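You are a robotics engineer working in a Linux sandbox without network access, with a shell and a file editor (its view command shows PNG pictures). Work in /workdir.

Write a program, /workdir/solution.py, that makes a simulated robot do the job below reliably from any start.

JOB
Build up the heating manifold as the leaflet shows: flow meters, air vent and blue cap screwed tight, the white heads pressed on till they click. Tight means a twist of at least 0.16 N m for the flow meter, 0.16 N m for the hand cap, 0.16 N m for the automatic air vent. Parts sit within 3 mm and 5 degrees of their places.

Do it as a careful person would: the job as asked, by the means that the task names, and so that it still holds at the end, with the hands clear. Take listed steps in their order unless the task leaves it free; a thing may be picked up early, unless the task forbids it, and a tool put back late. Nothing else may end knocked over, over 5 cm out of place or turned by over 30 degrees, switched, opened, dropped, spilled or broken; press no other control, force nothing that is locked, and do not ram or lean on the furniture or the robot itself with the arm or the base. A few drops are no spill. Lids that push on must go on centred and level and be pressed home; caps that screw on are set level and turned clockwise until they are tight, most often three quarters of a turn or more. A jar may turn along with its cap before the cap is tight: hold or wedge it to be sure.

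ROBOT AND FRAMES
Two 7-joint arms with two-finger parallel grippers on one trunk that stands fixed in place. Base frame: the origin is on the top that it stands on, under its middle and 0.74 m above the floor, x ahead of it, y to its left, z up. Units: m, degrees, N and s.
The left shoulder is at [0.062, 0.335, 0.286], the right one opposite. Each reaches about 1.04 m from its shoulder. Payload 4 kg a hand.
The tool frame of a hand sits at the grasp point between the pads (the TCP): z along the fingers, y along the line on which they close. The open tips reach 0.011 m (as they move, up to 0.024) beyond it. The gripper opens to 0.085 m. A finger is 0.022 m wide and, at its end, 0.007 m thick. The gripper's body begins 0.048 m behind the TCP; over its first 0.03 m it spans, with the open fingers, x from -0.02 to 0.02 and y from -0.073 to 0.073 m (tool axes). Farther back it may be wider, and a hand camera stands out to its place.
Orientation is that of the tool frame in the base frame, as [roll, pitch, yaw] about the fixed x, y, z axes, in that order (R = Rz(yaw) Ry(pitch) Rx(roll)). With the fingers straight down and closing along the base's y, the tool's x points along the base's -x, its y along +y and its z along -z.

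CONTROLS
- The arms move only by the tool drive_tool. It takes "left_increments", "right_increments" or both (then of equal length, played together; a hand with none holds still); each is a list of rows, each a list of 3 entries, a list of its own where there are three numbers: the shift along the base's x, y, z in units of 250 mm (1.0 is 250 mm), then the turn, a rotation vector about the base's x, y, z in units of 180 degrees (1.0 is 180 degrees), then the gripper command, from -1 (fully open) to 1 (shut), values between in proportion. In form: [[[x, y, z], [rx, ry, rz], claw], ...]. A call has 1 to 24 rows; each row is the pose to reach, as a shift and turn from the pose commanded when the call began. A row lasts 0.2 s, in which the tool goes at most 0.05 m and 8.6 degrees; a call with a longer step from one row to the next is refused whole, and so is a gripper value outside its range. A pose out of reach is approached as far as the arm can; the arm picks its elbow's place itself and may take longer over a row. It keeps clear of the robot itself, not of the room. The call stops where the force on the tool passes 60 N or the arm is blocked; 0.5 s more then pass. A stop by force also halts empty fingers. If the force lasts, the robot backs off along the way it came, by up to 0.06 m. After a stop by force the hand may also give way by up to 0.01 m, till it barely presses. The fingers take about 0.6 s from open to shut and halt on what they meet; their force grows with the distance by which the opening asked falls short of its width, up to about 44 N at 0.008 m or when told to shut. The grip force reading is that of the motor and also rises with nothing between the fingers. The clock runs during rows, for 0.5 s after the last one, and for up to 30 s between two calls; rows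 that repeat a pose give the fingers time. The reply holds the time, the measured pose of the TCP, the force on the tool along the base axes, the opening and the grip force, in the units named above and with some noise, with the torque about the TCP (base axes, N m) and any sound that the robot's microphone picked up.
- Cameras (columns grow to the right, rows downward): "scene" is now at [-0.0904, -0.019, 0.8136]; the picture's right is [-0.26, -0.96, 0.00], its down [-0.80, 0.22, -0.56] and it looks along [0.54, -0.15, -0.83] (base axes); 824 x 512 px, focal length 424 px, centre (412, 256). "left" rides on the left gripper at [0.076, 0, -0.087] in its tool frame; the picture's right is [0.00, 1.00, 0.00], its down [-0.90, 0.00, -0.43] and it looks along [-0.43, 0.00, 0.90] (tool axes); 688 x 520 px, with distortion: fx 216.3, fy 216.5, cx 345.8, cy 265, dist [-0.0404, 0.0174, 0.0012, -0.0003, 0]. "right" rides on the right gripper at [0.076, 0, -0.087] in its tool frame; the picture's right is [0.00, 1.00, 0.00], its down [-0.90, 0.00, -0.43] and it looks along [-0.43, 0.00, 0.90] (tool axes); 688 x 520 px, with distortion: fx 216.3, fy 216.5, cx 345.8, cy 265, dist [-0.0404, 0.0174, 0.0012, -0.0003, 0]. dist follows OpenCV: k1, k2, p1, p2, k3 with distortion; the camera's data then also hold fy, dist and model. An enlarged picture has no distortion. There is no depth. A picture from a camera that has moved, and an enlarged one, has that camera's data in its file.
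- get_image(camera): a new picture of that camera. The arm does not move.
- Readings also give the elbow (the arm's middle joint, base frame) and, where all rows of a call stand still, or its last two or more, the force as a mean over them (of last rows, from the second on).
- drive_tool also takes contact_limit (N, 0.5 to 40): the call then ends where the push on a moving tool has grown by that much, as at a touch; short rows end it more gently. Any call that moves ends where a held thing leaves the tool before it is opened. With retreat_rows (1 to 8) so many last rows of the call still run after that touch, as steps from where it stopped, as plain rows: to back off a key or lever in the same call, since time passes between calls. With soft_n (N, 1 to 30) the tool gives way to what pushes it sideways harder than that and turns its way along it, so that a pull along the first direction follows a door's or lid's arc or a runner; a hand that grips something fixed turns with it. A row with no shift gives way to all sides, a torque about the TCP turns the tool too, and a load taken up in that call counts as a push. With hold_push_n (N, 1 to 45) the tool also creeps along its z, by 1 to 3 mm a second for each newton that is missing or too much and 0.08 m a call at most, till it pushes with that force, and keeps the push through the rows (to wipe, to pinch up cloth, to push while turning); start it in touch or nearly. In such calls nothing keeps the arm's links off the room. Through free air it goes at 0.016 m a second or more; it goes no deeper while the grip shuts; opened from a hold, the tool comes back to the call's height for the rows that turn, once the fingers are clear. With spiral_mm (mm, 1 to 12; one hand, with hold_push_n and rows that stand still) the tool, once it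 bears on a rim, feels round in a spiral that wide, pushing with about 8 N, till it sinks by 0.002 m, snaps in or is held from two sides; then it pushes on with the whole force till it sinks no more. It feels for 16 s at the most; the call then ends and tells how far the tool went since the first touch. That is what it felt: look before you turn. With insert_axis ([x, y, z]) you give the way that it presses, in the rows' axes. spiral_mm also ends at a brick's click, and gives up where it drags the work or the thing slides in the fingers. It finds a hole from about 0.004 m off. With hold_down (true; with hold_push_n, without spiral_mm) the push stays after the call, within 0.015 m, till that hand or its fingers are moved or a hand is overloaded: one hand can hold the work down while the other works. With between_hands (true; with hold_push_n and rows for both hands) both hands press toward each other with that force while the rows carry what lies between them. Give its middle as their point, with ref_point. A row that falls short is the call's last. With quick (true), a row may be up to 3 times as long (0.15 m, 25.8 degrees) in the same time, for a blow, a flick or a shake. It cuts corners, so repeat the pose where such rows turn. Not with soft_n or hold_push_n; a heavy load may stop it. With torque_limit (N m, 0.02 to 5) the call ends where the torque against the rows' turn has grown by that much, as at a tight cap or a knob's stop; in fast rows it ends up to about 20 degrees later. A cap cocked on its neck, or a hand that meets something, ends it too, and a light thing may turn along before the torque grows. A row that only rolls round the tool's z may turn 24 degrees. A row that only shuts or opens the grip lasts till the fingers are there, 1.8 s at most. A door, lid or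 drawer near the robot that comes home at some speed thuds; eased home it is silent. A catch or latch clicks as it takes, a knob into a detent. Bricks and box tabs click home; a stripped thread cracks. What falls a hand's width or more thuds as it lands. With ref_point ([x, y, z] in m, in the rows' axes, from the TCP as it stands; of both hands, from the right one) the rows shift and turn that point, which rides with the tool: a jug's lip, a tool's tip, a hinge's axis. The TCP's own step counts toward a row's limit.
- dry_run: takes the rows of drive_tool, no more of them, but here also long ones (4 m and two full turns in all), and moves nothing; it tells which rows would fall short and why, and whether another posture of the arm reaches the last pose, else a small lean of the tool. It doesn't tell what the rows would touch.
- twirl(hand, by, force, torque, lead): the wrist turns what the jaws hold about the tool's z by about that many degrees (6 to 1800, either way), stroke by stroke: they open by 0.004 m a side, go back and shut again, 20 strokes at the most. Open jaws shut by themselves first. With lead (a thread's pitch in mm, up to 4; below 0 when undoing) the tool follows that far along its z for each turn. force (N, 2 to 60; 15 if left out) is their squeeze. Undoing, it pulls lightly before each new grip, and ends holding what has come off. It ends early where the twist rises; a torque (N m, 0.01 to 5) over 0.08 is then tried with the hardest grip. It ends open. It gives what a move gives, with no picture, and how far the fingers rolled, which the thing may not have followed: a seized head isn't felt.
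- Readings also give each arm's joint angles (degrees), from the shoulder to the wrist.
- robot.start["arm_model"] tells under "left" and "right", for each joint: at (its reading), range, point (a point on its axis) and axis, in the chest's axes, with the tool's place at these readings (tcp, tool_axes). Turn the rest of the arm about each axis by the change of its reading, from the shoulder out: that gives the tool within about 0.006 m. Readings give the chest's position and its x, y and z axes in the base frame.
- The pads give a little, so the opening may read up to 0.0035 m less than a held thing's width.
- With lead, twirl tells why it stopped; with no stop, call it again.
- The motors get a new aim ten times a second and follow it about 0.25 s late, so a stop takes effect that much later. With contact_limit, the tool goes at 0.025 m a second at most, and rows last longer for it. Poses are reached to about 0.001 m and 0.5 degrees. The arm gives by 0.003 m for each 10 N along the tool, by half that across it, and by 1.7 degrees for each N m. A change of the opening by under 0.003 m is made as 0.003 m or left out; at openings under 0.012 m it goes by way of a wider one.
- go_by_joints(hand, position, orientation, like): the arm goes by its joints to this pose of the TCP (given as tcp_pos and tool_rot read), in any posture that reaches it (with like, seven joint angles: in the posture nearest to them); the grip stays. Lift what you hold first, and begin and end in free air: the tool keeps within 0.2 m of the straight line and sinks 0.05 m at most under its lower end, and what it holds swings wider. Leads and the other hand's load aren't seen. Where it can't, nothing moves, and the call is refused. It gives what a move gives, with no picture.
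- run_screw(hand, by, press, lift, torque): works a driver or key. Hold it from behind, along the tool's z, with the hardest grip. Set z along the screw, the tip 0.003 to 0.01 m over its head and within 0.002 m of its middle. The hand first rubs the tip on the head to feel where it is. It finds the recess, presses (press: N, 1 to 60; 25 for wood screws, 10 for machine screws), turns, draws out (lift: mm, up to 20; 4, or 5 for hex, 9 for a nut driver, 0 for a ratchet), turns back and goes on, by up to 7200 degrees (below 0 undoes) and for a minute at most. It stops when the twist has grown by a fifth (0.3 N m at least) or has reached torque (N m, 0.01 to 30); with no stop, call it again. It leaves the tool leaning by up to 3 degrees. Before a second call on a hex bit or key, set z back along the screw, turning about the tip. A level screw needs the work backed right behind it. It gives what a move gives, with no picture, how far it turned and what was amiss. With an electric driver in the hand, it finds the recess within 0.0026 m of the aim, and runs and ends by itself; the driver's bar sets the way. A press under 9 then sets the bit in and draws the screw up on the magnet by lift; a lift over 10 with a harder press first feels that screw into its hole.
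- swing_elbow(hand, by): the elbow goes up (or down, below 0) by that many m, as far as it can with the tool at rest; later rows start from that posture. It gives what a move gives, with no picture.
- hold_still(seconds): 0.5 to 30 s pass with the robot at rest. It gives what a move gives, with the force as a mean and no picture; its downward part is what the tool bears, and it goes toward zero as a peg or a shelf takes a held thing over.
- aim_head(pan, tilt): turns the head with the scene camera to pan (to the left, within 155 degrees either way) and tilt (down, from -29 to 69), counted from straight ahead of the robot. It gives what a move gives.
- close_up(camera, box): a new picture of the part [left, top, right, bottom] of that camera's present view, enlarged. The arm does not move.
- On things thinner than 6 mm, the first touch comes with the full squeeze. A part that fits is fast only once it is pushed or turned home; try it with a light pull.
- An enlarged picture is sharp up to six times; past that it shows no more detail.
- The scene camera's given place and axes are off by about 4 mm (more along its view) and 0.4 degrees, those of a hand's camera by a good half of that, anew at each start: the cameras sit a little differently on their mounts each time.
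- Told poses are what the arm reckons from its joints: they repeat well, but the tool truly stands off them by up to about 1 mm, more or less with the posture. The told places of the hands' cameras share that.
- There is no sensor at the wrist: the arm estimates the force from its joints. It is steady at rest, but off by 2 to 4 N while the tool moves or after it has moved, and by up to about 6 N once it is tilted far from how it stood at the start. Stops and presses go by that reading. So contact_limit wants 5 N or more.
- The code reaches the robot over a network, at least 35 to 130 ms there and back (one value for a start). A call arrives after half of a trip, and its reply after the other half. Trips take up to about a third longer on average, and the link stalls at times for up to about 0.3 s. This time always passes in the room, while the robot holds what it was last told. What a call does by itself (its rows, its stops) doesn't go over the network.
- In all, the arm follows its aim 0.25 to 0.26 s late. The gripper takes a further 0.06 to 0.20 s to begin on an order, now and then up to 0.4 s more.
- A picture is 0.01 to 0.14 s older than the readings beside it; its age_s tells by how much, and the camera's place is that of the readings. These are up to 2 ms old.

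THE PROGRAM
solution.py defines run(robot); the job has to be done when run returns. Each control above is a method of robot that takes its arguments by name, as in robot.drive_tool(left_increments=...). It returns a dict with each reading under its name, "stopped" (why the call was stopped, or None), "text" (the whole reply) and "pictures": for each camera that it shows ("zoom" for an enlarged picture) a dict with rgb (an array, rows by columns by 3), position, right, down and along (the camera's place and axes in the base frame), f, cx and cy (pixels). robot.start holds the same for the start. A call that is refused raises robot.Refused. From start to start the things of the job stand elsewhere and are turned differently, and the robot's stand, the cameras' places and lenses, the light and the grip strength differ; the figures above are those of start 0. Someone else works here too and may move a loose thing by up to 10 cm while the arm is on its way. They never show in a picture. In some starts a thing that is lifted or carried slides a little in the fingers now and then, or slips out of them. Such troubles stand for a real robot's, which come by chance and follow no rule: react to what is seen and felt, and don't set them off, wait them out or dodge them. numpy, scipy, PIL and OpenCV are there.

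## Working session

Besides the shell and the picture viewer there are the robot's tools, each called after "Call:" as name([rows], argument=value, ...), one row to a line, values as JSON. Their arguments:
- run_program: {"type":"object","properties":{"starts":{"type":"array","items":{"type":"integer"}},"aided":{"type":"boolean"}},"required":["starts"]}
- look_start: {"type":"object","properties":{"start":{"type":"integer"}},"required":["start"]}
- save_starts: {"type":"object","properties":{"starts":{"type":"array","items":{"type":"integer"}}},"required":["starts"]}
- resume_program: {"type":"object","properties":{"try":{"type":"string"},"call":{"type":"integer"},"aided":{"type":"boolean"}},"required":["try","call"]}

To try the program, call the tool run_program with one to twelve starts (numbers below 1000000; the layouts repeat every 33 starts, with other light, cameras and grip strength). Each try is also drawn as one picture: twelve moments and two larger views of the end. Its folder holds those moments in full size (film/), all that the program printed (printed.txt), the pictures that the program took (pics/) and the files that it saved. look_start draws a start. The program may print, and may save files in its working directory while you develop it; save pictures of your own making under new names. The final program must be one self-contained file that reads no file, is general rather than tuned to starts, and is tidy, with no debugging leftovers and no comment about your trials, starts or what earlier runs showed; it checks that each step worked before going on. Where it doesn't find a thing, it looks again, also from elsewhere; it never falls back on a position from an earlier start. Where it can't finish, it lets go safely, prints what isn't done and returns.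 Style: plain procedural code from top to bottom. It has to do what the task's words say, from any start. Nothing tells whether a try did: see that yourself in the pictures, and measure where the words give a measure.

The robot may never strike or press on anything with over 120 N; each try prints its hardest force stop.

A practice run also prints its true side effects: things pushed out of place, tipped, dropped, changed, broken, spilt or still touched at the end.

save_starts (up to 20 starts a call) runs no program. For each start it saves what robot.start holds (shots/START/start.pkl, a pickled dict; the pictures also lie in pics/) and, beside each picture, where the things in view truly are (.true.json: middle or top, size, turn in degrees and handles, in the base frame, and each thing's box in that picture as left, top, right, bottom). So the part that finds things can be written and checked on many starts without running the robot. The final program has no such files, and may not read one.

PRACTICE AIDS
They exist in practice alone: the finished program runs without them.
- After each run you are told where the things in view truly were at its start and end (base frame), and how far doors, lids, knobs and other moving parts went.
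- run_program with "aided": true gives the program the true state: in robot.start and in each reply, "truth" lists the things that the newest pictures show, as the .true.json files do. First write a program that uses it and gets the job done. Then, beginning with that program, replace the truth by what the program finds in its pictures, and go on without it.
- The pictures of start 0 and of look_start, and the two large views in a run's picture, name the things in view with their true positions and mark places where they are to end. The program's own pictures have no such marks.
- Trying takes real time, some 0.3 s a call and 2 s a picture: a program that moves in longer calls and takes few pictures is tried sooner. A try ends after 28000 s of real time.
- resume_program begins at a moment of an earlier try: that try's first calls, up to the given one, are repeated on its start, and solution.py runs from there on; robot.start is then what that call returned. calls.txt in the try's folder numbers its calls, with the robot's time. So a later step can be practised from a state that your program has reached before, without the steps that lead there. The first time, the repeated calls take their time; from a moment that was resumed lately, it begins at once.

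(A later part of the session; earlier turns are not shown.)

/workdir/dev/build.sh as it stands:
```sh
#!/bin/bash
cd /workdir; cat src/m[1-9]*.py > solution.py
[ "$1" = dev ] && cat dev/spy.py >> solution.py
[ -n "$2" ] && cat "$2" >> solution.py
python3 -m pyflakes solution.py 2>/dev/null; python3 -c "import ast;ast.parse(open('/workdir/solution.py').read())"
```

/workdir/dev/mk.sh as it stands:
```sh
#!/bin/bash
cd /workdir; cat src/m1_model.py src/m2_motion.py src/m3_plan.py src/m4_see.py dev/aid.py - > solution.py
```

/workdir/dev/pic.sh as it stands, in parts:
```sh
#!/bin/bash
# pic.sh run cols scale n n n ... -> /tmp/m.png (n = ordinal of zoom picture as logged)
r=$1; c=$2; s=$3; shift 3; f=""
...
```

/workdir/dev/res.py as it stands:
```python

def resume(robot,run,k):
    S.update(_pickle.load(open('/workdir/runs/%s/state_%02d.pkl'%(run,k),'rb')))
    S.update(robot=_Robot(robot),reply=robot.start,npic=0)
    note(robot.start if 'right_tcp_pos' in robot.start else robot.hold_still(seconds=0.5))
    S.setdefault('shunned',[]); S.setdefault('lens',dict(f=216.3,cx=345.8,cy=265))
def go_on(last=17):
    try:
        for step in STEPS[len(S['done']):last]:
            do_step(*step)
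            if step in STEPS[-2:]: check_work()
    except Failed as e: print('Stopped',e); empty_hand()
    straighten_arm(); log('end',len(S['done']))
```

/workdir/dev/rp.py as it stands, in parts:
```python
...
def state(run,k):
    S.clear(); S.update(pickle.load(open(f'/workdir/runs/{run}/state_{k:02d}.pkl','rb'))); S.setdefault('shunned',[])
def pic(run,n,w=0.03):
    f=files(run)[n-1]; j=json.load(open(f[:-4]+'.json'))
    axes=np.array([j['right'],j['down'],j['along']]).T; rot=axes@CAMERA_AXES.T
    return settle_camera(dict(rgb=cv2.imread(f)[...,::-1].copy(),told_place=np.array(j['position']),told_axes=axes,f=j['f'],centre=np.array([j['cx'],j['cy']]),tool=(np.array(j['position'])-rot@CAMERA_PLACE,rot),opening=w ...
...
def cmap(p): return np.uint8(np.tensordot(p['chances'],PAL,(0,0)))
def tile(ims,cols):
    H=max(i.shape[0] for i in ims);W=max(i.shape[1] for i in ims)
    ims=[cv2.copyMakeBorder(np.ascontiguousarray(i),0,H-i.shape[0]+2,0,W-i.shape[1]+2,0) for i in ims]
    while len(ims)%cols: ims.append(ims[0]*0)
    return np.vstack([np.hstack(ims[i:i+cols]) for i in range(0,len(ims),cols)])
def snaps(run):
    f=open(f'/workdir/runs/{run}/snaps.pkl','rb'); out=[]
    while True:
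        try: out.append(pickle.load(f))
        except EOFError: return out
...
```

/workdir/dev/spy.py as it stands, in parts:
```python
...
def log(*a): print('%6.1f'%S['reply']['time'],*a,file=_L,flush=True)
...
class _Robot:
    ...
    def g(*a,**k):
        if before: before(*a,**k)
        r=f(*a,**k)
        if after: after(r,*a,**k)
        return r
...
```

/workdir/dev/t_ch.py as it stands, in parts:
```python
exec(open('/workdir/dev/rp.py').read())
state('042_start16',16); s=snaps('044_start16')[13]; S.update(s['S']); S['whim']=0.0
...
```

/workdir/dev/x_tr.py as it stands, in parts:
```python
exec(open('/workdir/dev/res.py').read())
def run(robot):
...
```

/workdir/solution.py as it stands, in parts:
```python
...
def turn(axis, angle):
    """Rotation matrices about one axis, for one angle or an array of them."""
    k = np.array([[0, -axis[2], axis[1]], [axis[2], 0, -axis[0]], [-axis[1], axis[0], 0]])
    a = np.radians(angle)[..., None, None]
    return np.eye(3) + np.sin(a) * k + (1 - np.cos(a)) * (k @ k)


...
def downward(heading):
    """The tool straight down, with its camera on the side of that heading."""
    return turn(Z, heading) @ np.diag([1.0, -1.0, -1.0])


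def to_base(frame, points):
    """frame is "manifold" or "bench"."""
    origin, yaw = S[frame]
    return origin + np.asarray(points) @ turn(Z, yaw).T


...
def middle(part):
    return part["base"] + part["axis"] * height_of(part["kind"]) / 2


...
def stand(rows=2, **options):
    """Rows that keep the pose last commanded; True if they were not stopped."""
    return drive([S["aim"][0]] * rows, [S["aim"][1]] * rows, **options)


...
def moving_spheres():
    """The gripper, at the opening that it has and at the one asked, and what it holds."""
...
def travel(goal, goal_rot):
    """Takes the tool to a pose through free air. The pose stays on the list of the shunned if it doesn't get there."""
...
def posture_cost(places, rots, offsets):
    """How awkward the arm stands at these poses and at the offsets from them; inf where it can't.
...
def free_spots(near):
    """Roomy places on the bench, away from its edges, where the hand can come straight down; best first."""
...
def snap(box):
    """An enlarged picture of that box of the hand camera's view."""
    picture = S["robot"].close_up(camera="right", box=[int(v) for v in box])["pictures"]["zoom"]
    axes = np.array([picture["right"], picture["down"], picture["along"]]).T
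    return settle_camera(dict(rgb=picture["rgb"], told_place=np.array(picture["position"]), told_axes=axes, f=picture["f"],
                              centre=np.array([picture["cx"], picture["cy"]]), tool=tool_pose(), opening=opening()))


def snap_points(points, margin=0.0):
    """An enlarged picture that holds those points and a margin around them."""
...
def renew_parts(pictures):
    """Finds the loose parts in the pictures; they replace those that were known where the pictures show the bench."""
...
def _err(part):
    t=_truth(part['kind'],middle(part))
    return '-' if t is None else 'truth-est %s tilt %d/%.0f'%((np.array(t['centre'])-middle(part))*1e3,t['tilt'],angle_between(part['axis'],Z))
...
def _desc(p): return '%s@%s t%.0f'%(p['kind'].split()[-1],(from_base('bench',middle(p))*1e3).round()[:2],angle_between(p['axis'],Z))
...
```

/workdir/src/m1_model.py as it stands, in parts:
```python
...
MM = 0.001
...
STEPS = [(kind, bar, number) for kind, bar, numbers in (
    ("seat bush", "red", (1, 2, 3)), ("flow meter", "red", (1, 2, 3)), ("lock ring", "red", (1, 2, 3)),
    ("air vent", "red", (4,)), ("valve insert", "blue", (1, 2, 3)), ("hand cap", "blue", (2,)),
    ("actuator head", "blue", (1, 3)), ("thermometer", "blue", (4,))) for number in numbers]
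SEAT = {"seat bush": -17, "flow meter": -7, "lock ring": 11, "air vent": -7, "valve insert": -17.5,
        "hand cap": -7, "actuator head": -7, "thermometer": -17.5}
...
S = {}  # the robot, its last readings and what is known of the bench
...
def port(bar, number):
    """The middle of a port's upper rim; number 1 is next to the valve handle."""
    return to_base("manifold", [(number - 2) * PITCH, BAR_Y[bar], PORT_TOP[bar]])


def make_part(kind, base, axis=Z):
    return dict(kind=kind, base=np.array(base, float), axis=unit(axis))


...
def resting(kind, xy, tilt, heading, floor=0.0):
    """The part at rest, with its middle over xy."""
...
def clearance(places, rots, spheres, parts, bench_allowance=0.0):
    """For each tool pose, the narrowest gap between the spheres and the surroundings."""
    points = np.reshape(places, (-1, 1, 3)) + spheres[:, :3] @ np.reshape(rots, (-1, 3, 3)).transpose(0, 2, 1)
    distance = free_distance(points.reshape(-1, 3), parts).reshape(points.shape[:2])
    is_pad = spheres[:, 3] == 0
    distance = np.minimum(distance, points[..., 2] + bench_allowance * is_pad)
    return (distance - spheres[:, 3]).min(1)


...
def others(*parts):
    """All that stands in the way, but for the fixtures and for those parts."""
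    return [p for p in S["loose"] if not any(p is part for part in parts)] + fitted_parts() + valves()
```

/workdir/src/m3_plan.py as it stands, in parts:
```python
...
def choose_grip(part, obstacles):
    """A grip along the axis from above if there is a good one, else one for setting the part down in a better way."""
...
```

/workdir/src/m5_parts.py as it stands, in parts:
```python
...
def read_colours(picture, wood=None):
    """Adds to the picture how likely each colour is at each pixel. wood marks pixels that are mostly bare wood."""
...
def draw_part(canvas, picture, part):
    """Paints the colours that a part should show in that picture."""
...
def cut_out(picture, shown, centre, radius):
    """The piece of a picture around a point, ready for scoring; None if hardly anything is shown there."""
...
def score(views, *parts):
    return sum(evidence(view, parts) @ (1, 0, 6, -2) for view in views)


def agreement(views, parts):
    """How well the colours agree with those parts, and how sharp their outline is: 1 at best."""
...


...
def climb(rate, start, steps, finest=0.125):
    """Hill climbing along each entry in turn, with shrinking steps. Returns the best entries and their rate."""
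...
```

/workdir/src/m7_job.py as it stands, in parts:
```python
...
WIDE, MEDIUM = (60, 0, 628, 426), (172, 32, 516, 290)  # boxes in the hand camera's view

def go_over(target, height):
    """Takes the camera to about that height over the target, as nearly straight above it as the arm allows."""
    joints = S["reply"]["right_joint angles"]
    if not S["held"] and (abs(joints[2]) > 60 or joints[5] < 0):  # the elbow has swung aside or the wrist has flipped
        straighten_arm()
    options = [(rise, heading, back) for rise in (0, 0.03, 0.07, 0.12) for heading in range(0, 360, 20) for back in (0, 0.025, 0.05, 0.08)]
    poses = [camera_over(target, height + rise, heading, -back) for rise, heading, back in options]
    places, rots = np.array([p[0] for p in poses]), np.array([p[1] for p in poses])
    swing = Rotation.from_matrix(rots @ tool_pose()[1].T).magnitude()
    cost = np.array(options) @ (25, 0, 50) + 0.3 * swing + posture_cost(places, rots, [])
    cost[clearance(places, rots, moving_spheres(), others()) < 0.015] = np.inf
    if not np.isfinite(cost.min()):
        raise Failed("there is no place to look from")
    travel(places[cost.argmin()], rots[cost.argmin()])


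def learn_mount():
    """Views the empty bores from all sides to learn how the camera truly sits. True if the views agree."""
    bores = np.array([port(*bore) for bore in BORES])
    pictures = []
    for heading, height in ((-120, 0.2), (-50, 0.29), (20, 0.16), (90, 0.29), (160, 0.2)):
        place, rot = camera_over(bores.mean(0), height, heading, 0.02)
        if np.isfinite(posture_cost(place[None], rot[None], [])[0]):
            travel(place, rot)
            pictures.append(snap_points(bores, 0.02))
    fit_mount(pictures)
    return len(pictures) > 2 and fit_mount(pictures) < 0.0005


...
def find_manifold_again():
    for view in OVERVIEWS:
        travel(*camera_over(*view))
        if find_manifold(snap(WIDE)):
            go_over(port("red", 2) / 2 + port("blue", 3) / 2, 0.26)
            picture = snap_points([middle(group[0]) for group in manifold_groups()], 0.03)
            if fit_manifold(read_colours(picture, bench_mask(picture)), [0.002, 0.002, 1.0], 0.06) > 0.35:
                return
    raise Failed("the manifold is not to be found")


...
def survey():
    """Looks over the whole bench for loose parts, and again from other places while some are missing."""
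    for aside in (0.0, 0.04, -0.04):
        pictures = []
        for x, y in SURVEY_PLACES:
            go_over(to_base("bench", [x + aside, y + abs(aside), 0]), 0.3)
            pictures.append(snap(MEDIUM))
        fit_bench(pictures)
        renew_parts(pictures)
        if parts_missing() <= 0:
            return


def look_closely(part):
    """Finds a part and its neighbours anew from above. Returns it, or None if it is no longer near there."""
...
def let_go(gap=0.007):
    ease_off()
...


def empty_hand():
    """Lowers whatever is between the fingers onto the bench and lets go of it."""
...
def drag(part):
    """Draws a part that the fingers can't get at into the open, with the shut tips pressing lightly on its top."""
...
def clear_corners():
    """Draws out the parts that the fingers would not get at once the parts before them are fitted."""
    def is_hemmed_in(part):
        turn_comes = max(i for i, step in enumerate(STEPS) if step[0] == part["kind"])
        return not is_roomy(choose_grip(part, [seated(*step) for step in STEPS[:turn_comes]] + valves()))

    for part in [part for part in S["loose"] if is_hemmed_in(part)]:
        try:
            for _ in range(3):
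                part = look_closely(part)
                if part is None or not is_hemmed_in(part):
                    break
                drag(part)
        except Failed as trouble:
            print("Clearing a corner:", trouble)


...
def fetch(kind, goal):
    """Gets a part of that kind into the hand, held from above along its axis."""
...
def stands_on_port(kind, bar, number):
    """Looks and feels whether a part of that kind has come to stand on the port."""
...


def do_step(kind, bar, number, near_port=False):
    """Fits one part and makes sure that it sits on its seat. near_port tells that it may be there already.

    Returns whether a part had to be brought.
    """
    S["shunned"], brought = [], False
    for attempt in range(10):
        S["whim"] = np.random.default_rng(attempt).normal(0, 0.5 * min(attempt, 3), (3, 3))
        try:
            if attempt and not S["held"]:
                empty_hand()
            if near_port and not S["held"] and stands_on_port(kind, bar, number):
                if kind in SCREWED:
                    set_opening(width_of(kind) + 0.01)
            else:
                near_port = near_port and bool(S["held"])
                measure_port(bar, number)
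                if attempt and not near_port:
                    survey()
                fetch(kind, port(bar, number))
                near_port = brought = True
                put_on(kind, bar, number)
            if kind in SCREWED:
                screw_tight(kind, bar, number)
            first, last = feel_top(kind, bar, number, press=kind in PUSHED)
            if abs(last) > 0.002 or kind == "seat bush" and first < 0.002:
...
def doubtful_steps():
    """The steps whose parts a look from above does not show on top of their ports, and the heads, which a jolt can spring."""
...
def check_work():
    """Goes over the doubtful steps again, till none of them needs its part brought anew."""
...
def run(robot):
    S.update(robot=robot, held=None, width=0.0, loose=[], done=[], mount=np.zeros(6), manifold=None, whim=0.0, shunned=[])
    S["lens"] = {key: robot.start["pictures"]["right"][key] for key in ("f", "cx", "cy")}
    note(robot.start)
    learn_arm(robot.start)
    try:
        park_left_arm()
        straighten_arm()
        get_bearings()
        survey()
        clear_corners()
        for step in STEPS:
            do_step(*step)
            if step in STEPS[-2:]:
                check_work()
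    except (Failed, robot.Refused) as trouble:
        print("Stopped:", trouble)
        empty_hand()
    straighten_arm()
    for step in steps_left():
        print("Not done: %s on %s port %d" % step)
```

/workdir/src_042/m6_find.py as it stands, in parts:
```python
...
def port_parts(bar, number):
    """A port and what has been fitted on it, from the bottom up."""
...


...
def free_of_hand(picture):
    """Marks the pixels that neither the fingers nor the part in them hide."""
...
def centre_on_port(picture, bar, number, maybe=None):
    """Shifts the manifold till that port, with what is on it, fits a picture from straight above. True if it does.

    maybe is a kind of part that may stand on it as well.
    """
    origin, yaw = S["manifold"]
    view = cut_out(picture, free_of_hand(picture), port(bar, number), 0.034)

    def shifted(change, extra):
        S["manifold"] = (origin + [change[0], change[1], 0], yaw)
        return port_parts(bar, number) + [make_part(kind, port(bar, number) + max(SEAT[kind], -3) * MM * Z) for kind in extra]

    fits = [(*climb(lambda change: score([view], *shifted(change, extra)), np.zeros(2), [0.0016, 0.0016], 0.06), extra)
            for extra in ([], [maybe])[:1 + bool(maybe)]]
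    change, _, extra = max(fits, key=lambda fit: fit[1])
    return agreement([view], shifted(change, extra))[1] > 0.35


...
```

```bash
cd /workdir; python3 - <<'E'
def sub(p,old,new):
    s=open(p).read(); assert s.count(old)==1,(p,old,s.count(old)); open(p,'w').write(s.replace(old,new))
p='src/m1_model.py'
sub(p,'''    """For each tool pose, the narrowest gap between the spheres and the surroundings."""
''','''    """For each tool pose, the narrowest gap between the spheres and the surroundings.

    The spheres are on the large side; after many failures they are taken as a few mm smaller.
    """
''')
sub(p,'''    return (distance - spheres[:, 3]).min(1)
''','''    return (distance - spheres[:, 3] + np.minimum(0.35 * spheres[:, 3], S["daring"])).min(1)
''')
p='src/m7_job.py'
sub(p,'''        S["whim"] = np.random.default_rng(attempt).normal(0, 0.5 * min(attempt, 3), (3, 3))
''','''        S["whim"] = np.random.default_rng(attempt).normal(0, 0.5 * min(attempt, 3), (3, 3))
        S["daring"] = np.clip(attempt - 2, 0, 3) * 0.002
''')
sub(p,'''    S.update(robot=robot, held=None, width=0.0, loose=[], done=[], mount=np.zeros(6), manifold=None, whim=0.0, shunned=[])
''','''    S.update(robot=robot, held=None, width=0.0, loose=[], done=[], mount=np.zeros(6), manifold=None,
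             whim=0.0, daring=0.0, shunned=[])
''')
for p in ('dev/res.py','dev/rp.py'): sub(p,"S.setdefault('shunned',[])","S.setdefault('shunned',[]); S.setdefault('daring',0.0)")
E
cat > dev/t_ch2.py <<'E'
exec(open('/workdir/dev/rp.py').read())
state('042_start16',16); s=snaps('044_start16')[13]; S.update(s['S']); S['whim']=0.0
p=[p for p in S['loose'] if p['kind']=='actuator head'][0]; ob=others(p)
for d in (0.002,0.004,0.006):
    S['daring']=d; g=choose_grip(p,ob); print(d,g and (g['cost'],g['margin'],g['gap'],g['rot'][:,2]))
E
python3 dev/t_ch2.py | cut -c1-260
```

```text
0.002 None
0.004 (np.float64(18.870792880119943), np.float64(0.0014735496076389507), 0.007, array([-0.01,  0.21, -0.98]))
0.006 (np.float64(18.461245321302485), np.float64(0.0021058134756368825), 0.007, array([-0.01,  0.21, -0.98]))
```

```bash
cd /workdir; cat > /tmp/x16.py <<'E'
exec(open('/workdir/dev/res.py').read())
def survey():
    raise SystemExit
_cl=clearance
def clearance(*a):
    if len(S['done'])==15 and not S.get('out'): S['daring']=0.006
    return _cl(*a)
_sd=set_down
def set_down(t):
    r=_sd(t); S['out']=True; S['daring']=0.0; return r
def run(robot):
    resume(robot,'042_start16',16)
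    S['done'].remove(('actuator head','blue',1)); S['loose'].append(resting('actuator head',[0.478,-0.167],90,180,0.012))
    try: do_step('actuator head','blue',1); check_work(); go_on()
    except (Failed,SystemExit) as e: print('Stopped',e)
E
dev/build.sh dev /tmp/x16.py
```

```text
(no output)
```

Call:
resume_program(try="042_start16", call=551, aided=true)

```text
start 16: the program ran to its end; ended at 2057 s after 408 calls; force stops 0; side effects: none; picture: runs/047_start16/film.png
truly, at the start (base frame, m): heating manifold middle [0.474, -0.17, 0.053], turned 0.0 degrees; seat bush middle [0.222, -0.375, 0.009], turned 59.0 degrees; lock ring middle [0.32, -0.356, 0.006], turned 8.0 degrees; valve insert middle [0.568, -0.28, 0.011], turned -162.0 degrees; seat bush middle [0.208, -0.419, 0.009], turned -61.0 degrees; lock ring middle [0.329, -0.29, 0.006], turned -95.0 degrees; valve insert middle [0.405, -0.37, 0.011], turned -122.0 degrees; seat bush middle [0.631, -0.4, 0.009], turned -49.0 degrees; lock ring middle [0.5, -0.3, 0.006], turned 70.0 degrees; valve insert middle [0.494, -0.357, 0.011], turned 99.0 degrees; dial thermometer middle [0.692, -0.315, 0.016], turned 146.0 degrees; flow meter middle [0.391, -0.297, 0.013], turned -77.0 degrees; flow meter middle [0.247, -0.287, 0.013], turned -179.0 degrees; flow meter middle [0.244, -0.132, 0.013], turned 40.0 degrees; actuator head middle [0.566, -0.354, 0.019], turned 56.0 degrees; actuator head middle [0.743, -0.214, 0.019], turned 73.0 degrees
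truly, at the end (base frame, m): heating manifold middle [0.474, -0.17, 0.053], turned 0.0 degrees; lock ring middle [0.526, -0.13, 0.123], turned 14.0 degrees; lock ring middle [0.469, -0.13, 0.123], turned -90.0 degrees; lock ring middle [0.41, -0.13, 0.123], turned 74.0 degrees; dial thermometer middle [0.692, -0.315, 0.016], turned 146.0 degrees; flow meter middle [0.41, -0.13, 0.126], turned -73.0 degrees; flow meter middle [0.468, -0.13, 0.126], turned -146.0 degrees; flow meter middle [0.526, -0.13, 0.126], turned -74.0 degrees; actuator head middle [0.41, -0.21, 0.097], turned 137.0 degrees; actuator head middle [0.526, -0.21, 0.097], turned -136.0 degrees; hand cap middle [0.468, -0.21, 0.087], turned 148.0 degrees; automatic air vent middle [0.584, -0.13, 0.129], turned -72.0 degrees; heating manifold leaflet middle [0.472, 0.019, 0.203], turned 0.0 degrees; electric cross screwdriver middle [0.243, 0.441, 0.159], turned 180.0 degrees; way bar (green end pushed in: it drives in; red: o middle [0.243, 0.446, 0.108], slid to 0.005 (shut -0.005, open 0.005); access hatch leaflet middle [0.478, 0.236, 0.203], turned 180.0 degrees
truly, parts that move: way bar (green end pushed in: it drives in; red: o slides from -5 (shut) to 5 (open) mm: 5 at the start, 5 to 5 on the way, 5 at the end
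actuator head on blue port 1: the port is not to be made out
actuator head on blue port 1: the port is not to be made out
actuator head on blue port 1: the port is not to be made out
actuator head on blue port 1: the port is not to be made out
actuator head on blue port 1: the port is not to be made out
actuator head on blue port 1: the port is not to be made out
actuator head on blue port 1: the port is not to be made out
actuator head on blue port 1: the port is not to be made out
actuator head on blue port 3: the port is not to be made out
actuator head on blue port 3: the port is not to be made out
actuator head on blue port 3: the port is not to be made out
actuator head on blue port 3: the port is not to be made out
actuator head on blue port 3: the port is not to be made out
actuator head on blue port 3: the port is not to be made out
actuator head on blue port 3: the port is not to be made out
actuator head on blue port 3: the port is not to be made out
actuator head on blue port 3: the port is not to be made out
actuator head on blue port 3: the port is not to be made out
Stopped it did not work in several tries
```

```bash
cd /workdir; cut -c1-170 runs/047_start16/log.txt | head -70
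```

```text
1500.2 == ('actuator head', 'blue', 1) call 0
1502.1 port blue 1 origin [ 467.5 -171.     0. ] truth-est [0.5 1.  0. ]
1503.7 look head@[-321.  273.] t90 -> head@[-321.  272.] t90 m0.86 truth-est [0.  1.1 1. ] tilt 90/90 pic 2
1503.7 grip then 90 w 48 cost 18.5 margin 2.1 gap 7 lean 12 call 4
1510.3    #7 drive contact=12 [ 478.3 -167.2   61.5] F [0.5, -0.8, 1.4] w 0.0615  
1516.5 picked True w 0.048
1522.7    #11 drive contact=6 [ 467.7 -321.    48.3] F [0.6, -0.9, 3.4] w 0.048 touch 
1530.2 set head@[-323.  120.] t90
1531.3 look head@[-323.  120.] t90 -> head@[-324.  119.] t90 m0.84 truth-est [0.7 1.3 0. ] tilt 90/90 pic 4
1531.3 grip then 0 w 38 cost 5.0 margin 9.8 gap 7 lean 50 call 15
1535.7    #18 drive contact=12 [ 476.1 -328.2   26.6] F [-0.1, -2.4, 3.7] w 0.0525  
1541.6 picked True w 0.0375
1548.2    #23 drive contact=6 [ 476.2 -342.    32.1] F [-0.7, -1.6, 3.5] w 0.0375 touch 
1555.6 set head@[-323.  105.] t0
1558.5 look head@[-323.  105.] t0 -> head@[-324.  105.] t0 m0.86 truth-est [0.6 1.4 0. ] tilt 0/0 pic 6
1558.5 grip then None w 38 cost 0.0 margin 32.1 gap 7 lean 0 call 27
1561.6    #30 drive contact=12 [ 475.  -334.2   45.2] F [1.7, -0.4, 2.2] w 0.0515  
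1567.3 picked True w 0.038
1569.5 over port True in hand truth-est [0.6 0.3 0.7] tilt 0/0 pic 8
1569.5    #35 drive contact=7 [ 410.2 -210.8  123. ] F [1.8, -0.4, 2.1] w 0.038 touch 
1572.6    #36 drive hold_pu=40 [ 410.  -210.6  117.9] F [-6.9, -2.0, 39.0] w 0.038  ['heard: snap']
1574.8 pushed in False True base-port [ 0.3  0.2 -7.3]
1580.0    #42 drive contact=7 [ 410.  -210.4  145. ] F [-0.3, -1.5, 2.7] w 0.0 touch 
1582.7    #43 drive hold_pu=31.499999999999996 [ 410.  -210.4  144.8] F [-7.5, -4.2, 31.6] w 0.0  
1586.6 felt ('actuator head', 'blue', 1) [ 0.1 -0.1]
1588.0 doubtful [('actuator head', 'blue', 1), ('actuator head', 'blue', 3)] pic 9
1588.0 == ('actuator head', 'blue', 1) call 47
1595.0 manifold again (array([ 0.5, -0.2,  0. ]), np.float64(0.028319222420907897))
1601.6 manifold again (array([ 0.5, -0.2,  0. ]), np.float64(0.044444720160105367))
1608.2 manifold again (array([ 0.5, -0.2,  0. ]), np.float64(0.13376870441656608))
1608.2 FAILED the port is not to be made out call 65 pic 18
1615.7 manifold again (array([ 0.5, -0.2,  0. ]), np.float64(0.08987542273498283))
1621.9 manifold again (array([ 0.5, -0.2,  0. ]), np.float64(0.023339333322249245))
1628.1 manifold again (array([ 0.5, -0.2,  0. ]), np.float64(0.08143720744929539))
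1628.1 FAILED the port is not to be made out call 84 pic 27
1641.2 manifold again (array([ 0.5, -0.2,  0. ]), np.float64(0.11674621777817418))
1650.3 manifold again (array([ 0.5, -0.2,  0. ]), np.float64(0.09194743463245414))
1659.4 manifold again (array([ 0.5, -0.2,  0. ]), np.float64(0.09303715870037976))
1659.4 FAILED the port is not to be made out call 103 pic 36
1669.0 manifold again (array([ 0.5, -0.2,  0. ]), np.float64(-0.009972760526735014))
1675.4 manifold again (array([ 0.5, -0.2,  0. ]), np.float64(0.07779605617426943))
1682.0 manifold again (array([ 0.5, -0.2,  0. ]), np.float64(0.14234882001205118))
1682.0 FAILED the port is not to be made out call 122 pic 45
1694.4 manifold again (array([ 0.5, -0.2,  0. ]), np.float64(0.11011676911830426))
1703.7 manifold again (array([ 0.5, -0.2,  0. ]), np.float64(0.054636589976002625))
1712.8 manifold again (array([ 0.5, -0.2,  0. ]), np.float64(0.05045108958633859))
1712.8 FAILED the port is not to be made out call 141 pic 54
1722.5 manifold again (array([ 0.5, -0.2,  0. ]), np.float64(0.0412101356139557))
1730.5 manifold again (array([ 0.5, -0.2,  0. ]), np.float64(0.14819883616391638))
1739.0 manifold again (array([ 0.5, -0.2,  0. ]), np.float64(0.0859789790820692))
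1739.0 FAILED the port is not to be made out call 160 pic 63
1748.5 manifold again (array([ 0.5, -0.2,  0. ]), np.float64(0.1349274052161965))
1755.7 manifold again (array([ 0.5, -0.2,  0. ]), np.float64(0.06522158895058916))
1762.9 manifold again (array([ 0.5, -0.2,  0. ]), np.float64(-0.014731904442490062))
1762.9 FAILED the port is not to be made out call 179 pic 72
1771.3 manifold again (array([ 0.5, -0.2,  0. ]), np.float64(0.08897777302060872))
1777.5 manifold again (array([ 0.5, -0.2,  0. ]), np.float64(0.11520641060900694))
1783.9 manifold again (array([ 0.5, -0.2,  0. ]), np.float64(0.11433597404886786))
1783.9 FAILED the port is not to be made out call 198 pic 81
1796.6 manifold again (array([ 0.5, -0.2,  0. ]), np.float64(0.16302787910268146))
1798.6 port blue 1 origin [ 467.4 -171.1    0. ] truth-est [0.6 1.1 0. ]
1801.7    #211 drive contact=7 [ 409.7 -211.1  145. ] F [0.5, -1.0, 2.8] w 0.0 touch 
1805.4 felt ('actuator head', 'blue', 1) [0.1 0.1]
1807.9    #216 drive contact=7 [ 410.  -211.3  145. ] F [0.4, -0.4, 3.3] w 0.0 touch 
1810.5    #217 drive hold_pu=31.499999999999996 [ 410.  -211.3  144.9] F [-7.0, -3.2, 32.2] w 0.0  
1814.4 felt ('actuator head', 'blue', 1) [0.1 0. ]
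1814.4 == ('actuator head', 'blue', 3) call 219
1821.2 manifold again (array([ 0.5, -0.2,  0. ]), np.float64(0.05929951324497518))
1827.0 manifold again (array([ 0.5, -0.2,  0. ]), np.float64(0.05111834208250754))
1832.7 manifold again (array([ 0.5, -0.2,  0. ]), np.float64(0.05019548408316943))
```

```bash
cd /workdir; cat > dev/t_cp.py <<'E'
exec(open('/workdir/dev/rp.py').read())
run='047_start16'; sn=snaps(run); ims=[]
for n,(bar,num) in ((10,('blue',1)),(13,('blue',1)),(19,('blue',1)),(len(sn)-2,('blue',3))):
    state('042_start16',16); S.update(sn[n-1]['S']); p=read_colours(pic(run,n,sn[n-1]['opening'])); o=S['manifold']
    ok=centre_on_port(p,bar,num,'actuator head'); d=(S['manifold'][0]-o[0])*1e3
    view=cut_out(p,free_of_hand(p),port(bar,num),0.034)
    parts=port_parts(bar,num)+[make_part('actuator head',port(bar,num)-0.003*Z)]
    print(n,sn[n-1]['by'][-4:],ok,d,agreement([view],parts),score([view],*parts),score([view],*parts[:-1]))
    c=np.zeros(p['rgb'].shape[:2],np.uint8)
    for q in parts: draw_part(c,p,q)
    im=p['rgb'][...,::-1].copy(); cv2.drawContours(im,cv2.findContours(c,cv2.RETR_LIST,cv2.CHAIN_APPROX_NONE)[0],-1,(0,255,0),1); ims+=[im,cmap(p)]
cv2.imwrite('/tmp/m.png',cv2.resize(tile(ims,4),None,fx=0.5,fy=0.5,interpolation=cv2.INTER_AREA))
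E
python3 dev/t_cp.py
```

```text
10 ['measure_port', 'snap_points', 'snap', 'call'] False [0.3 0.3 0. ] (np.float64(0.9395602005704251), np.float64(0.27744761065752876)) 2056.8163476972454 -59.88854036659163
13 ['measure_port', 'snap_points', 'snap', 'call'] False [0.5 0.2 0. ] (np.float64(0.9385221061226028), np.float64(0.3020470219564305)) 2070.593130167165 -191.14216161741078
19 ['measure_port', 'snap_points', 'snap', 'call'] False [1.  0.2 0. ] (np.float64(0.9330871550083875), np.float64(0.28342252867622414)) 2029.3045792637445 -192.32257390940296
173 ['measure_port', 'snap_points', 'snap', 'call'] False [ 0.5 -0.1  0. ] (np.float64(0.9423219086978474), np.float64(0.30163744480597093)) 2074.054076218223 -166.24192748389976
```

View /tmp/m.png

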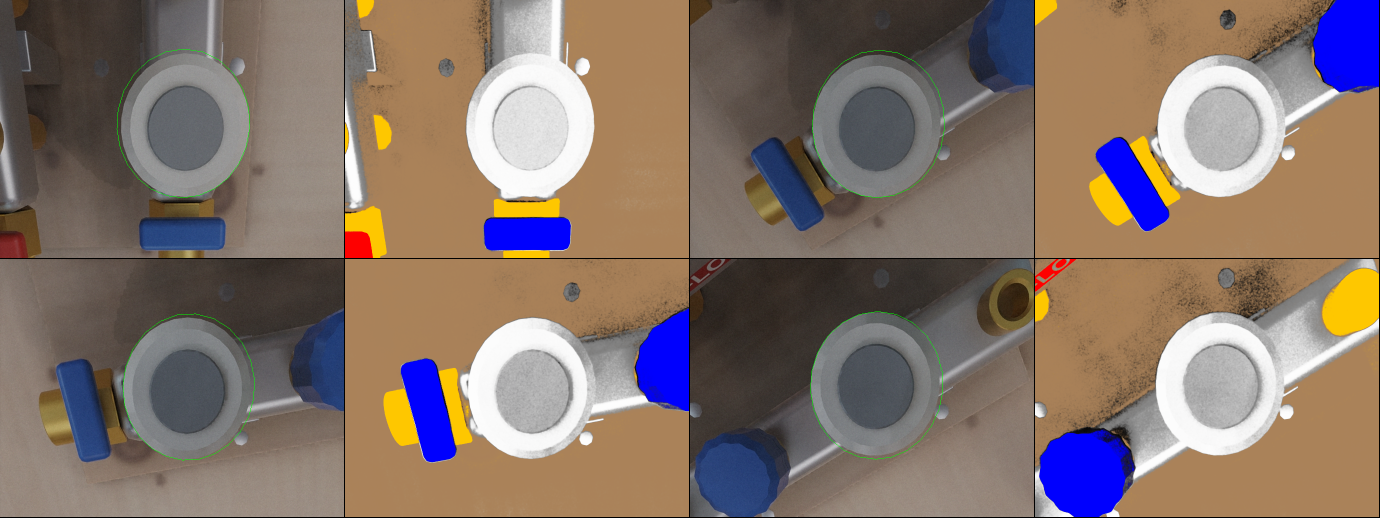

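```bash
cd /workdir; python3 - <<'E'
def sub(p,old,new):
    s=open(p).read(); assert s.count(old)==1,(p,old,s.count(old)); open(p,'w').write(s.replace(old,new))
p='src/m6_find.py'
sub(p,'''    maybe is a kind of part that may stand on it as well.
''','''    maybe is a kind of part that may be on it as well, seated or only just set on.
''')
sub(p,'''    def shifted(change, extra):
        S["manifold"] = (origin + [change[0], change[1], 0], yaw)
        return port_parts(bar, number) + [make_part(kind, port(bar, number) + max(SEAT[kind], -3) * MM * Z) for kind in extra]

    fits = [(*climb(lambda change: score([view], *shifted(change, extra)), np.zeros(2), [0.0016, 0.0016], 0.06), extra)
            for extra in ([], [maybe])[:1 + bool(maybe)]]
    change, _, extra = max(fits, key=lambda fit: fit[1])
    return agreement([view], shifted(change, extra))[1] > 0.35
''','''    def shifted(change, heights):
        S["manifold"] = (origin + [change[0], change[1], 0], yaw)
        return port_parts(bar, number) + [make_part(maybe, port(bar, number) + height * MM * Z) for height in heights]

    fits = [(*climb(lambda change: score([view], *shifted(change, heights)), np.zeros(2), [0.0016, 0.0016], 0.06), heights)
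            for heights in [[]] + ([[SEAT[maybe]], [-2]] if maybe else [])]
    change, _, heights = max(fits, key=lambda fit: fit[1])
    colours, sharp = agreement([view], shifted(change, heights))
    return sharp > (0.2 if colours > 0.8 else 0.35)
''')
E
cat > /tmp/x16.py <<'E'
exec(open('/workdir/dev/res.py').read())
_ag=agreement
def agreement(v,p):
    r=_ag(v,p)
    if _sys._getframe(1).f_code.co_name in('centre_on_port','doubtful_steps'): log('  agree',p[-1]['kind'],'%.2f %.2f'%r)
    return r
def run(robot):
    resume(robot,'042_start16',16)
    try:
        do_step(*STEPS[-1]); doubtful_steps()
        S['done'].remove(('actuator head','blue',1))
        for step in list({step[1:]: step for step in STEPS if step in S["done"]}.values()):
            S['done'].remove(step); log(step,stands_on_port(*step)); S['done'].append(step)
        S['done'].append(('actuator head','blue',1)); doubtful_steps()
    except (Failed,SystemExit) as e: print('Stopped',e)
E
dev/build.sh dev /tmp/x16.py
```

```text
(no output)
```

Call:
resume_program(try="042_start16", call=551, aided=true)

```text
start 16: the program ran to its end; ended at 1605 s after 83 calls; force stops 0; side effects: none; picture: runs/048_start16/film.png
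truly, at the start (base frame, m): heating manifold middle [0.474, -0.17, 0.053], turned 0.0 degrees; seat bush middle [0.222, -0.375, 0.009], turned 59.0 degrees; lock ring middle [0.32, -0.356, 0.006], turned 8.0 degrees; valve insert middle [0.568, -0.28, 0.011], turned -162.0 degrees; seat bush middle [0.208, -0.419, 0.009], turned -61.0 degrees; lock ring middle [0.329, -0.29, 0.006], turned -95.0 degrees; valve insert middle [0.405, -0.37, 0.011], turned -122.0 degrees; seat bush middle [0.631, -0.4, 0.009], turned -49.0 degrees; lock ring middle [0.5, -0.3, 0.006], turned 70.0 degrees; valve insert middle [0.494, -0.357, 0.011], turned 99.0 degrees; dial thermometer middle [0.692, -0.315, 0.016], turned 146.0 degrees; flow meter middle [0.391, -0.297, 0.013], turned -77.0 degrees; flow meter middle [0.247, -0.287, 0.013], turned -179.0 degrees; flow meter middle [0.244, -0.132, 0.013], turned 40.0 degrees; actuator head middle [0.566, -0.354, 0.019], turned 56.0 degrees; actuator head middle [0.743, -0.214, 0.019], turned 73.0 degrees
truly, at the end (base frame, m): heating manifold middle [0.474, -0.17, 0.053], turned 0.0 degrees; lock ring middle [0.526, -0.13, 0.123], turned 14.0 degrees; lock ring middle [0.469, -0.13, 0.123], turned -90.0 degrees; lock ring middle [0.41, -0.13, 0.123], turned 74.0 degrees; valve insert middle [0.41, -0.21, 0.073], turned 100.0 degrees; dial thermometer middle [0.584, -0.209, 0.078], turned 156.0 degrees; flow meter middle [0.41, -0.13, 0.126], turned -73.0 degrees; flow meter middle [0.468, -0.13, 0.126], turned -146.0 degrees; flow meter middle [0.526, -0.13, 0.126], turned -74.0 degrees; actuator head middle [0.478, -0.167, 0.032], turned -88.0 degrees; actuator head middle [0.526, -0.21, 0.097], turned -136.0 degrees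; hand cap middle [0.468, -0.21, 0.087], turned 148.0 degrees; automatic air vent middle [0.584, -0.13, 0.129], turned -72.0 degrees; heating manifold leaflet middle [0.472, 0.019, 0.203], turned 0.0 degrees; electric cross screwdriver middle [0.243, 0.441, 0.159], turned 180.0 degrees; way bar (green end pushed in: it drives in; red: o middle [0.243, 0.446, 0.108], slid to 0.005 (shut -0.005, open 0.005)
truly, parts that move: way bar (green end pushed in: it drives in; red: o slides from -5 (shut) to 5 (open) mm: 5 at the start, 5 to 5 on the way, 5 at the end
```

```bash
cd /workdir; grep -v "#" runs/048_start16/log.txt | cut -c1-150 | head -70
```

```text
1500.2 == ('thermometer', 'blue', 4) call 0
1501.3   agree small port 0.92 0.91
1501.3 port blue 4 origin [ 467.7 -170.2    0. ] truth-est [0.3 0.2 0. ]
1503.3 look thermometer@[-108.  124.] t0 -> thermometer@[-107.  124.] t0 m0.80 truth-est [0.6 0.8 0.5] tilt 0/0 pic 2
1503.3 grip then None w 40 cost 0.5 margin 12.5 gap 7 lean 0 call 4
1510.9 picked True w 0.04
1512.5 over port True in hand truth-est [-0.3  1.7 -0.1] tilt 0/0 pic 4
1518.3 pushed in False True base-port [  0.4   0.5 -18.1]
1530.4 felt ('thermometer', 'blue', 4) [-0.6 -0.6]
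1532.2   agree lock ring 0.55 0.57
1532.2   agree lock ring 0.35 0.60
1532.2   agree lock ring 0.46 0.65
1532.2   agree air vent 0.90 0.64
1532.2   agree hand cap 0.85 0.68
1532.2   agree thermometer 0.90 0.35
1532.2 doubtful [('actuator head', 'blue', 1), ('actuator head', 'blue', 3)] pic 5
1534.0   agree lock ring 0.68 0.56
1534.0 port red 1 origin [ 468.3 -170.8    0. ] truth-est [-0.3  0.8  0. ]
1542.4 felt ('lock ring', 'red', 1) [0.5 0.5]
1542.4 ('lock ring', 'red', 1) True
1543.4   agree lock ring 0.68 0.55
1543.4 port red 2 origin [ 468.3 -170.6    0. ] truth-est [-0.3  0.6  0. ]
1551.7 felt ('lock ring', 'red', 2) [0.5 0.5]
1551.7 ('lock ring', 'red', 2) True
1552.8   agree lock ring 0.65 0.56
1552.8 port red 3 origin [ 467.6 -170.6    0. ] truth-est [0.4 0.6 0. ]
1561.0 felt ('lock ring', 'red', 3) [0.2 0.2]
1561.0 ('lock ring', 'red', 3) True
1562.1   agree air vent 0.95 0.69
1562.1 port red 4 origin [ 467.3 -170.1    0. ] truth-est [0.7 0.1 0. ]
1569.1 felt ('air vent', 'red', 4) [-0.5 -0.5]
1569.1 ('air vent', 'red', 4) True
1571.5   agree valve insert 0.97 0.91
1571.5 port blue 1 origin [ 467.7 -170.8    0. ] truth-est [0.3 0.8 0. ]
1578.4 felt ('valve insert', 'blue', 1) [-0.6 -0.6]
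1578.4 ('valve insert', 'blue', 1) True
1579.4   agree hand cap 0.93 0.53
1579.4 port blue 2 origin [ 466.9 -170.4    0. ] truth-est [1.1 0.4 0. ]
1586.0 felt ('hand cap', 'blue', 2) [0.5 0.5]
1586.0 ('hand cap', 'blue', 2) True
1587.0   agree actuator head 1.01 0.74
1587.0 port blue 3 origin [ 468.8 -169.8    0. ] truth-est [-0.8 -0.2  0. ]
1594.7 felt ('actuator head', 'blue', 3) [0.6 0.6]
1594.7 ('actuator head', 'blue', 3) True
1595.8   agree thermometer 0.98 0.69
1595.8 port blue 4 origin [ 468.  -169.7    0. ] truth-est [-0.  -0.3  0. ]
1602.8 felt ('thermometer', 'blue', 4) [-0.4 -0.4]
1602.8 ('thermometer', 'blue', 4) True
1604.5   agree lock ring 0.56 0.60
1604.5   agree lock ring 0.38 0.61
1604.5   agree lock ring 0.45 0.60
1604.5   agree air vent 0.89 0.58
1604.5   agree hand cap 0.84 0.69
1604.5   agree thermometer 0.89 0.30
1604.5 doubtful [('actuator head', 'blue', 1), ('actuator head', 'blue', 3)] pic 14
```

```bash
cd /workdir; python3 - <<'E'
def sub(p,old,new):
    s=open(p).read(); assert s.count(old)==1,(p,old,s.count(old)); open(p,'w').write(s.replace(old,new))
p='src/m7_job.py'
sub(p,'''def go_over(target, height):''','''def attempt(action, *arguments):
    """Does something that the job can go on without. True if it worked."""
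    try:
        action(*arguments)
        return True
    except (Failed, S["robot"].Refused) as trouble:
        print("Passed over:", trouble)
        return False


def go_over(target, height):''')
sub(p,'''        if np.isfinite(posture_cost(place[None], rot[None], [])[0]):
            travel(place, rot)
            pictures''','''        if np.isfinite(posture_cost(place[None], rot[None], [])[0]) and attempt(travel, place, rot):
            pictures''')
sub(p,'''            go_over(to_base("bench", [x + aside, y + abs(aside), 0]), 0.3)
            pictures.append(snap(MEDIUM))
''','''            if attempt(go_over, to_base("bench", [x + aside, y + abs(aside), 0]), 0.3):
                pictures.append(snap(MEDIUM))
''')
sub(p,'''    for part in [part for part in S["loose"] if is_hemmed_in(part)]:
        try:
            for _ in range(3):
                part = look_closely(part)
                if part is None or not is_hemmed_in(part):
                    break
                drag(part)
        except Failed as trouble:
            print("Clearing a corner:", trouble)
''','''    def draw_out(part):
        for _ in range(3):
            part = look_closely(part)
            if part and is_hemmed_in(part):
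                drag(part)
            else:
                return

    for part in [part for part in S["loose"] if is_hemmed_in(part)]:
        attempt(draw_out, part)
''')
sub(p,'''    for attempt in range(10):
        S["whim"] = np.random.default_rng(attempt).normal(0, 0.5 * min(attempt, 3), (3, 3))
        S["daring"] = np.clip(attempt - 2, 0, 3) * 0.002
        try:
            if attempt and not''','''    for failures in range(10):
        S["whim"] = np.random.default_rng(failures).normal(0, 0.5 * min(failures, 3), (3, 3))
        S["daring"] = np.clip(failures - 2, 0, 3) * 0.002
        try:
            if failures and not''')
sub(p,"if attempt and not near_port:","if failures and not near_port:")
sub(p,'''    go_over(port("red", 2) / 2 + port("blue", 3) / 2, 0.26)
    picture = snap_points([middle(group[-1])''','''    attempt(go_over, port("red", 2) / 2 + port("blue", 3) / 2, 0.26)
    picture = snap_points([middle(group[-1])''')
E
cat > /tmp/xdrop.py <<'E'
_cc=clear_corners; _pm=parts_missing
def clear_corners():
    global parts_missing,_STEP
    _cc(); parts_missing=lambda:0
    rng=np.random.default_rng(int(S['manifold'][0][0]*1e5))
    for kind in ('seat bush','valve insert','lock ring','hand cap','thermometer','flow meter'):
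        try:
            fetch(kind,S['manifold'][0])
            spots=free_spots(to_base('bench',[-0.3,0.15,0])); spot=spots[0]*[1,1,0]+rng.uniform(0.05,0.11)*Z
            rots=np.array([turn(turn(Z,w)@X,rng.uniform(25,50))@downward(h) for w in range(0,360,30) for h in range(0,360,30)])
            pl=np.tile(spot,(len(rots),1)); c=posture_cost(pl,rots,[0.05*Z])+rng.uniform(0,1,len(rots))
            c[clearance(pl,rots,moving_spheres(),others())<0.015]=np.inf
            travel(spot,rots[c.argmin()]); let_go(0.015); stand(4)
            go_over(spot*[1,1,0],0.3); renew_parts([snap(MEDIUM)])
            log('DROPPED',kind,[_desc(p)+' '+_err(p) for p in S['loose'] if p['kind']==kind])
        except Failed: empty_hand()
    parts_missing=_pm; survey()
E
dev/build.sh dev /tmp/xdrop.py; python3 -c "import ast;ast.parse(open('solution.py').read())"
```

```text
(no output)
```

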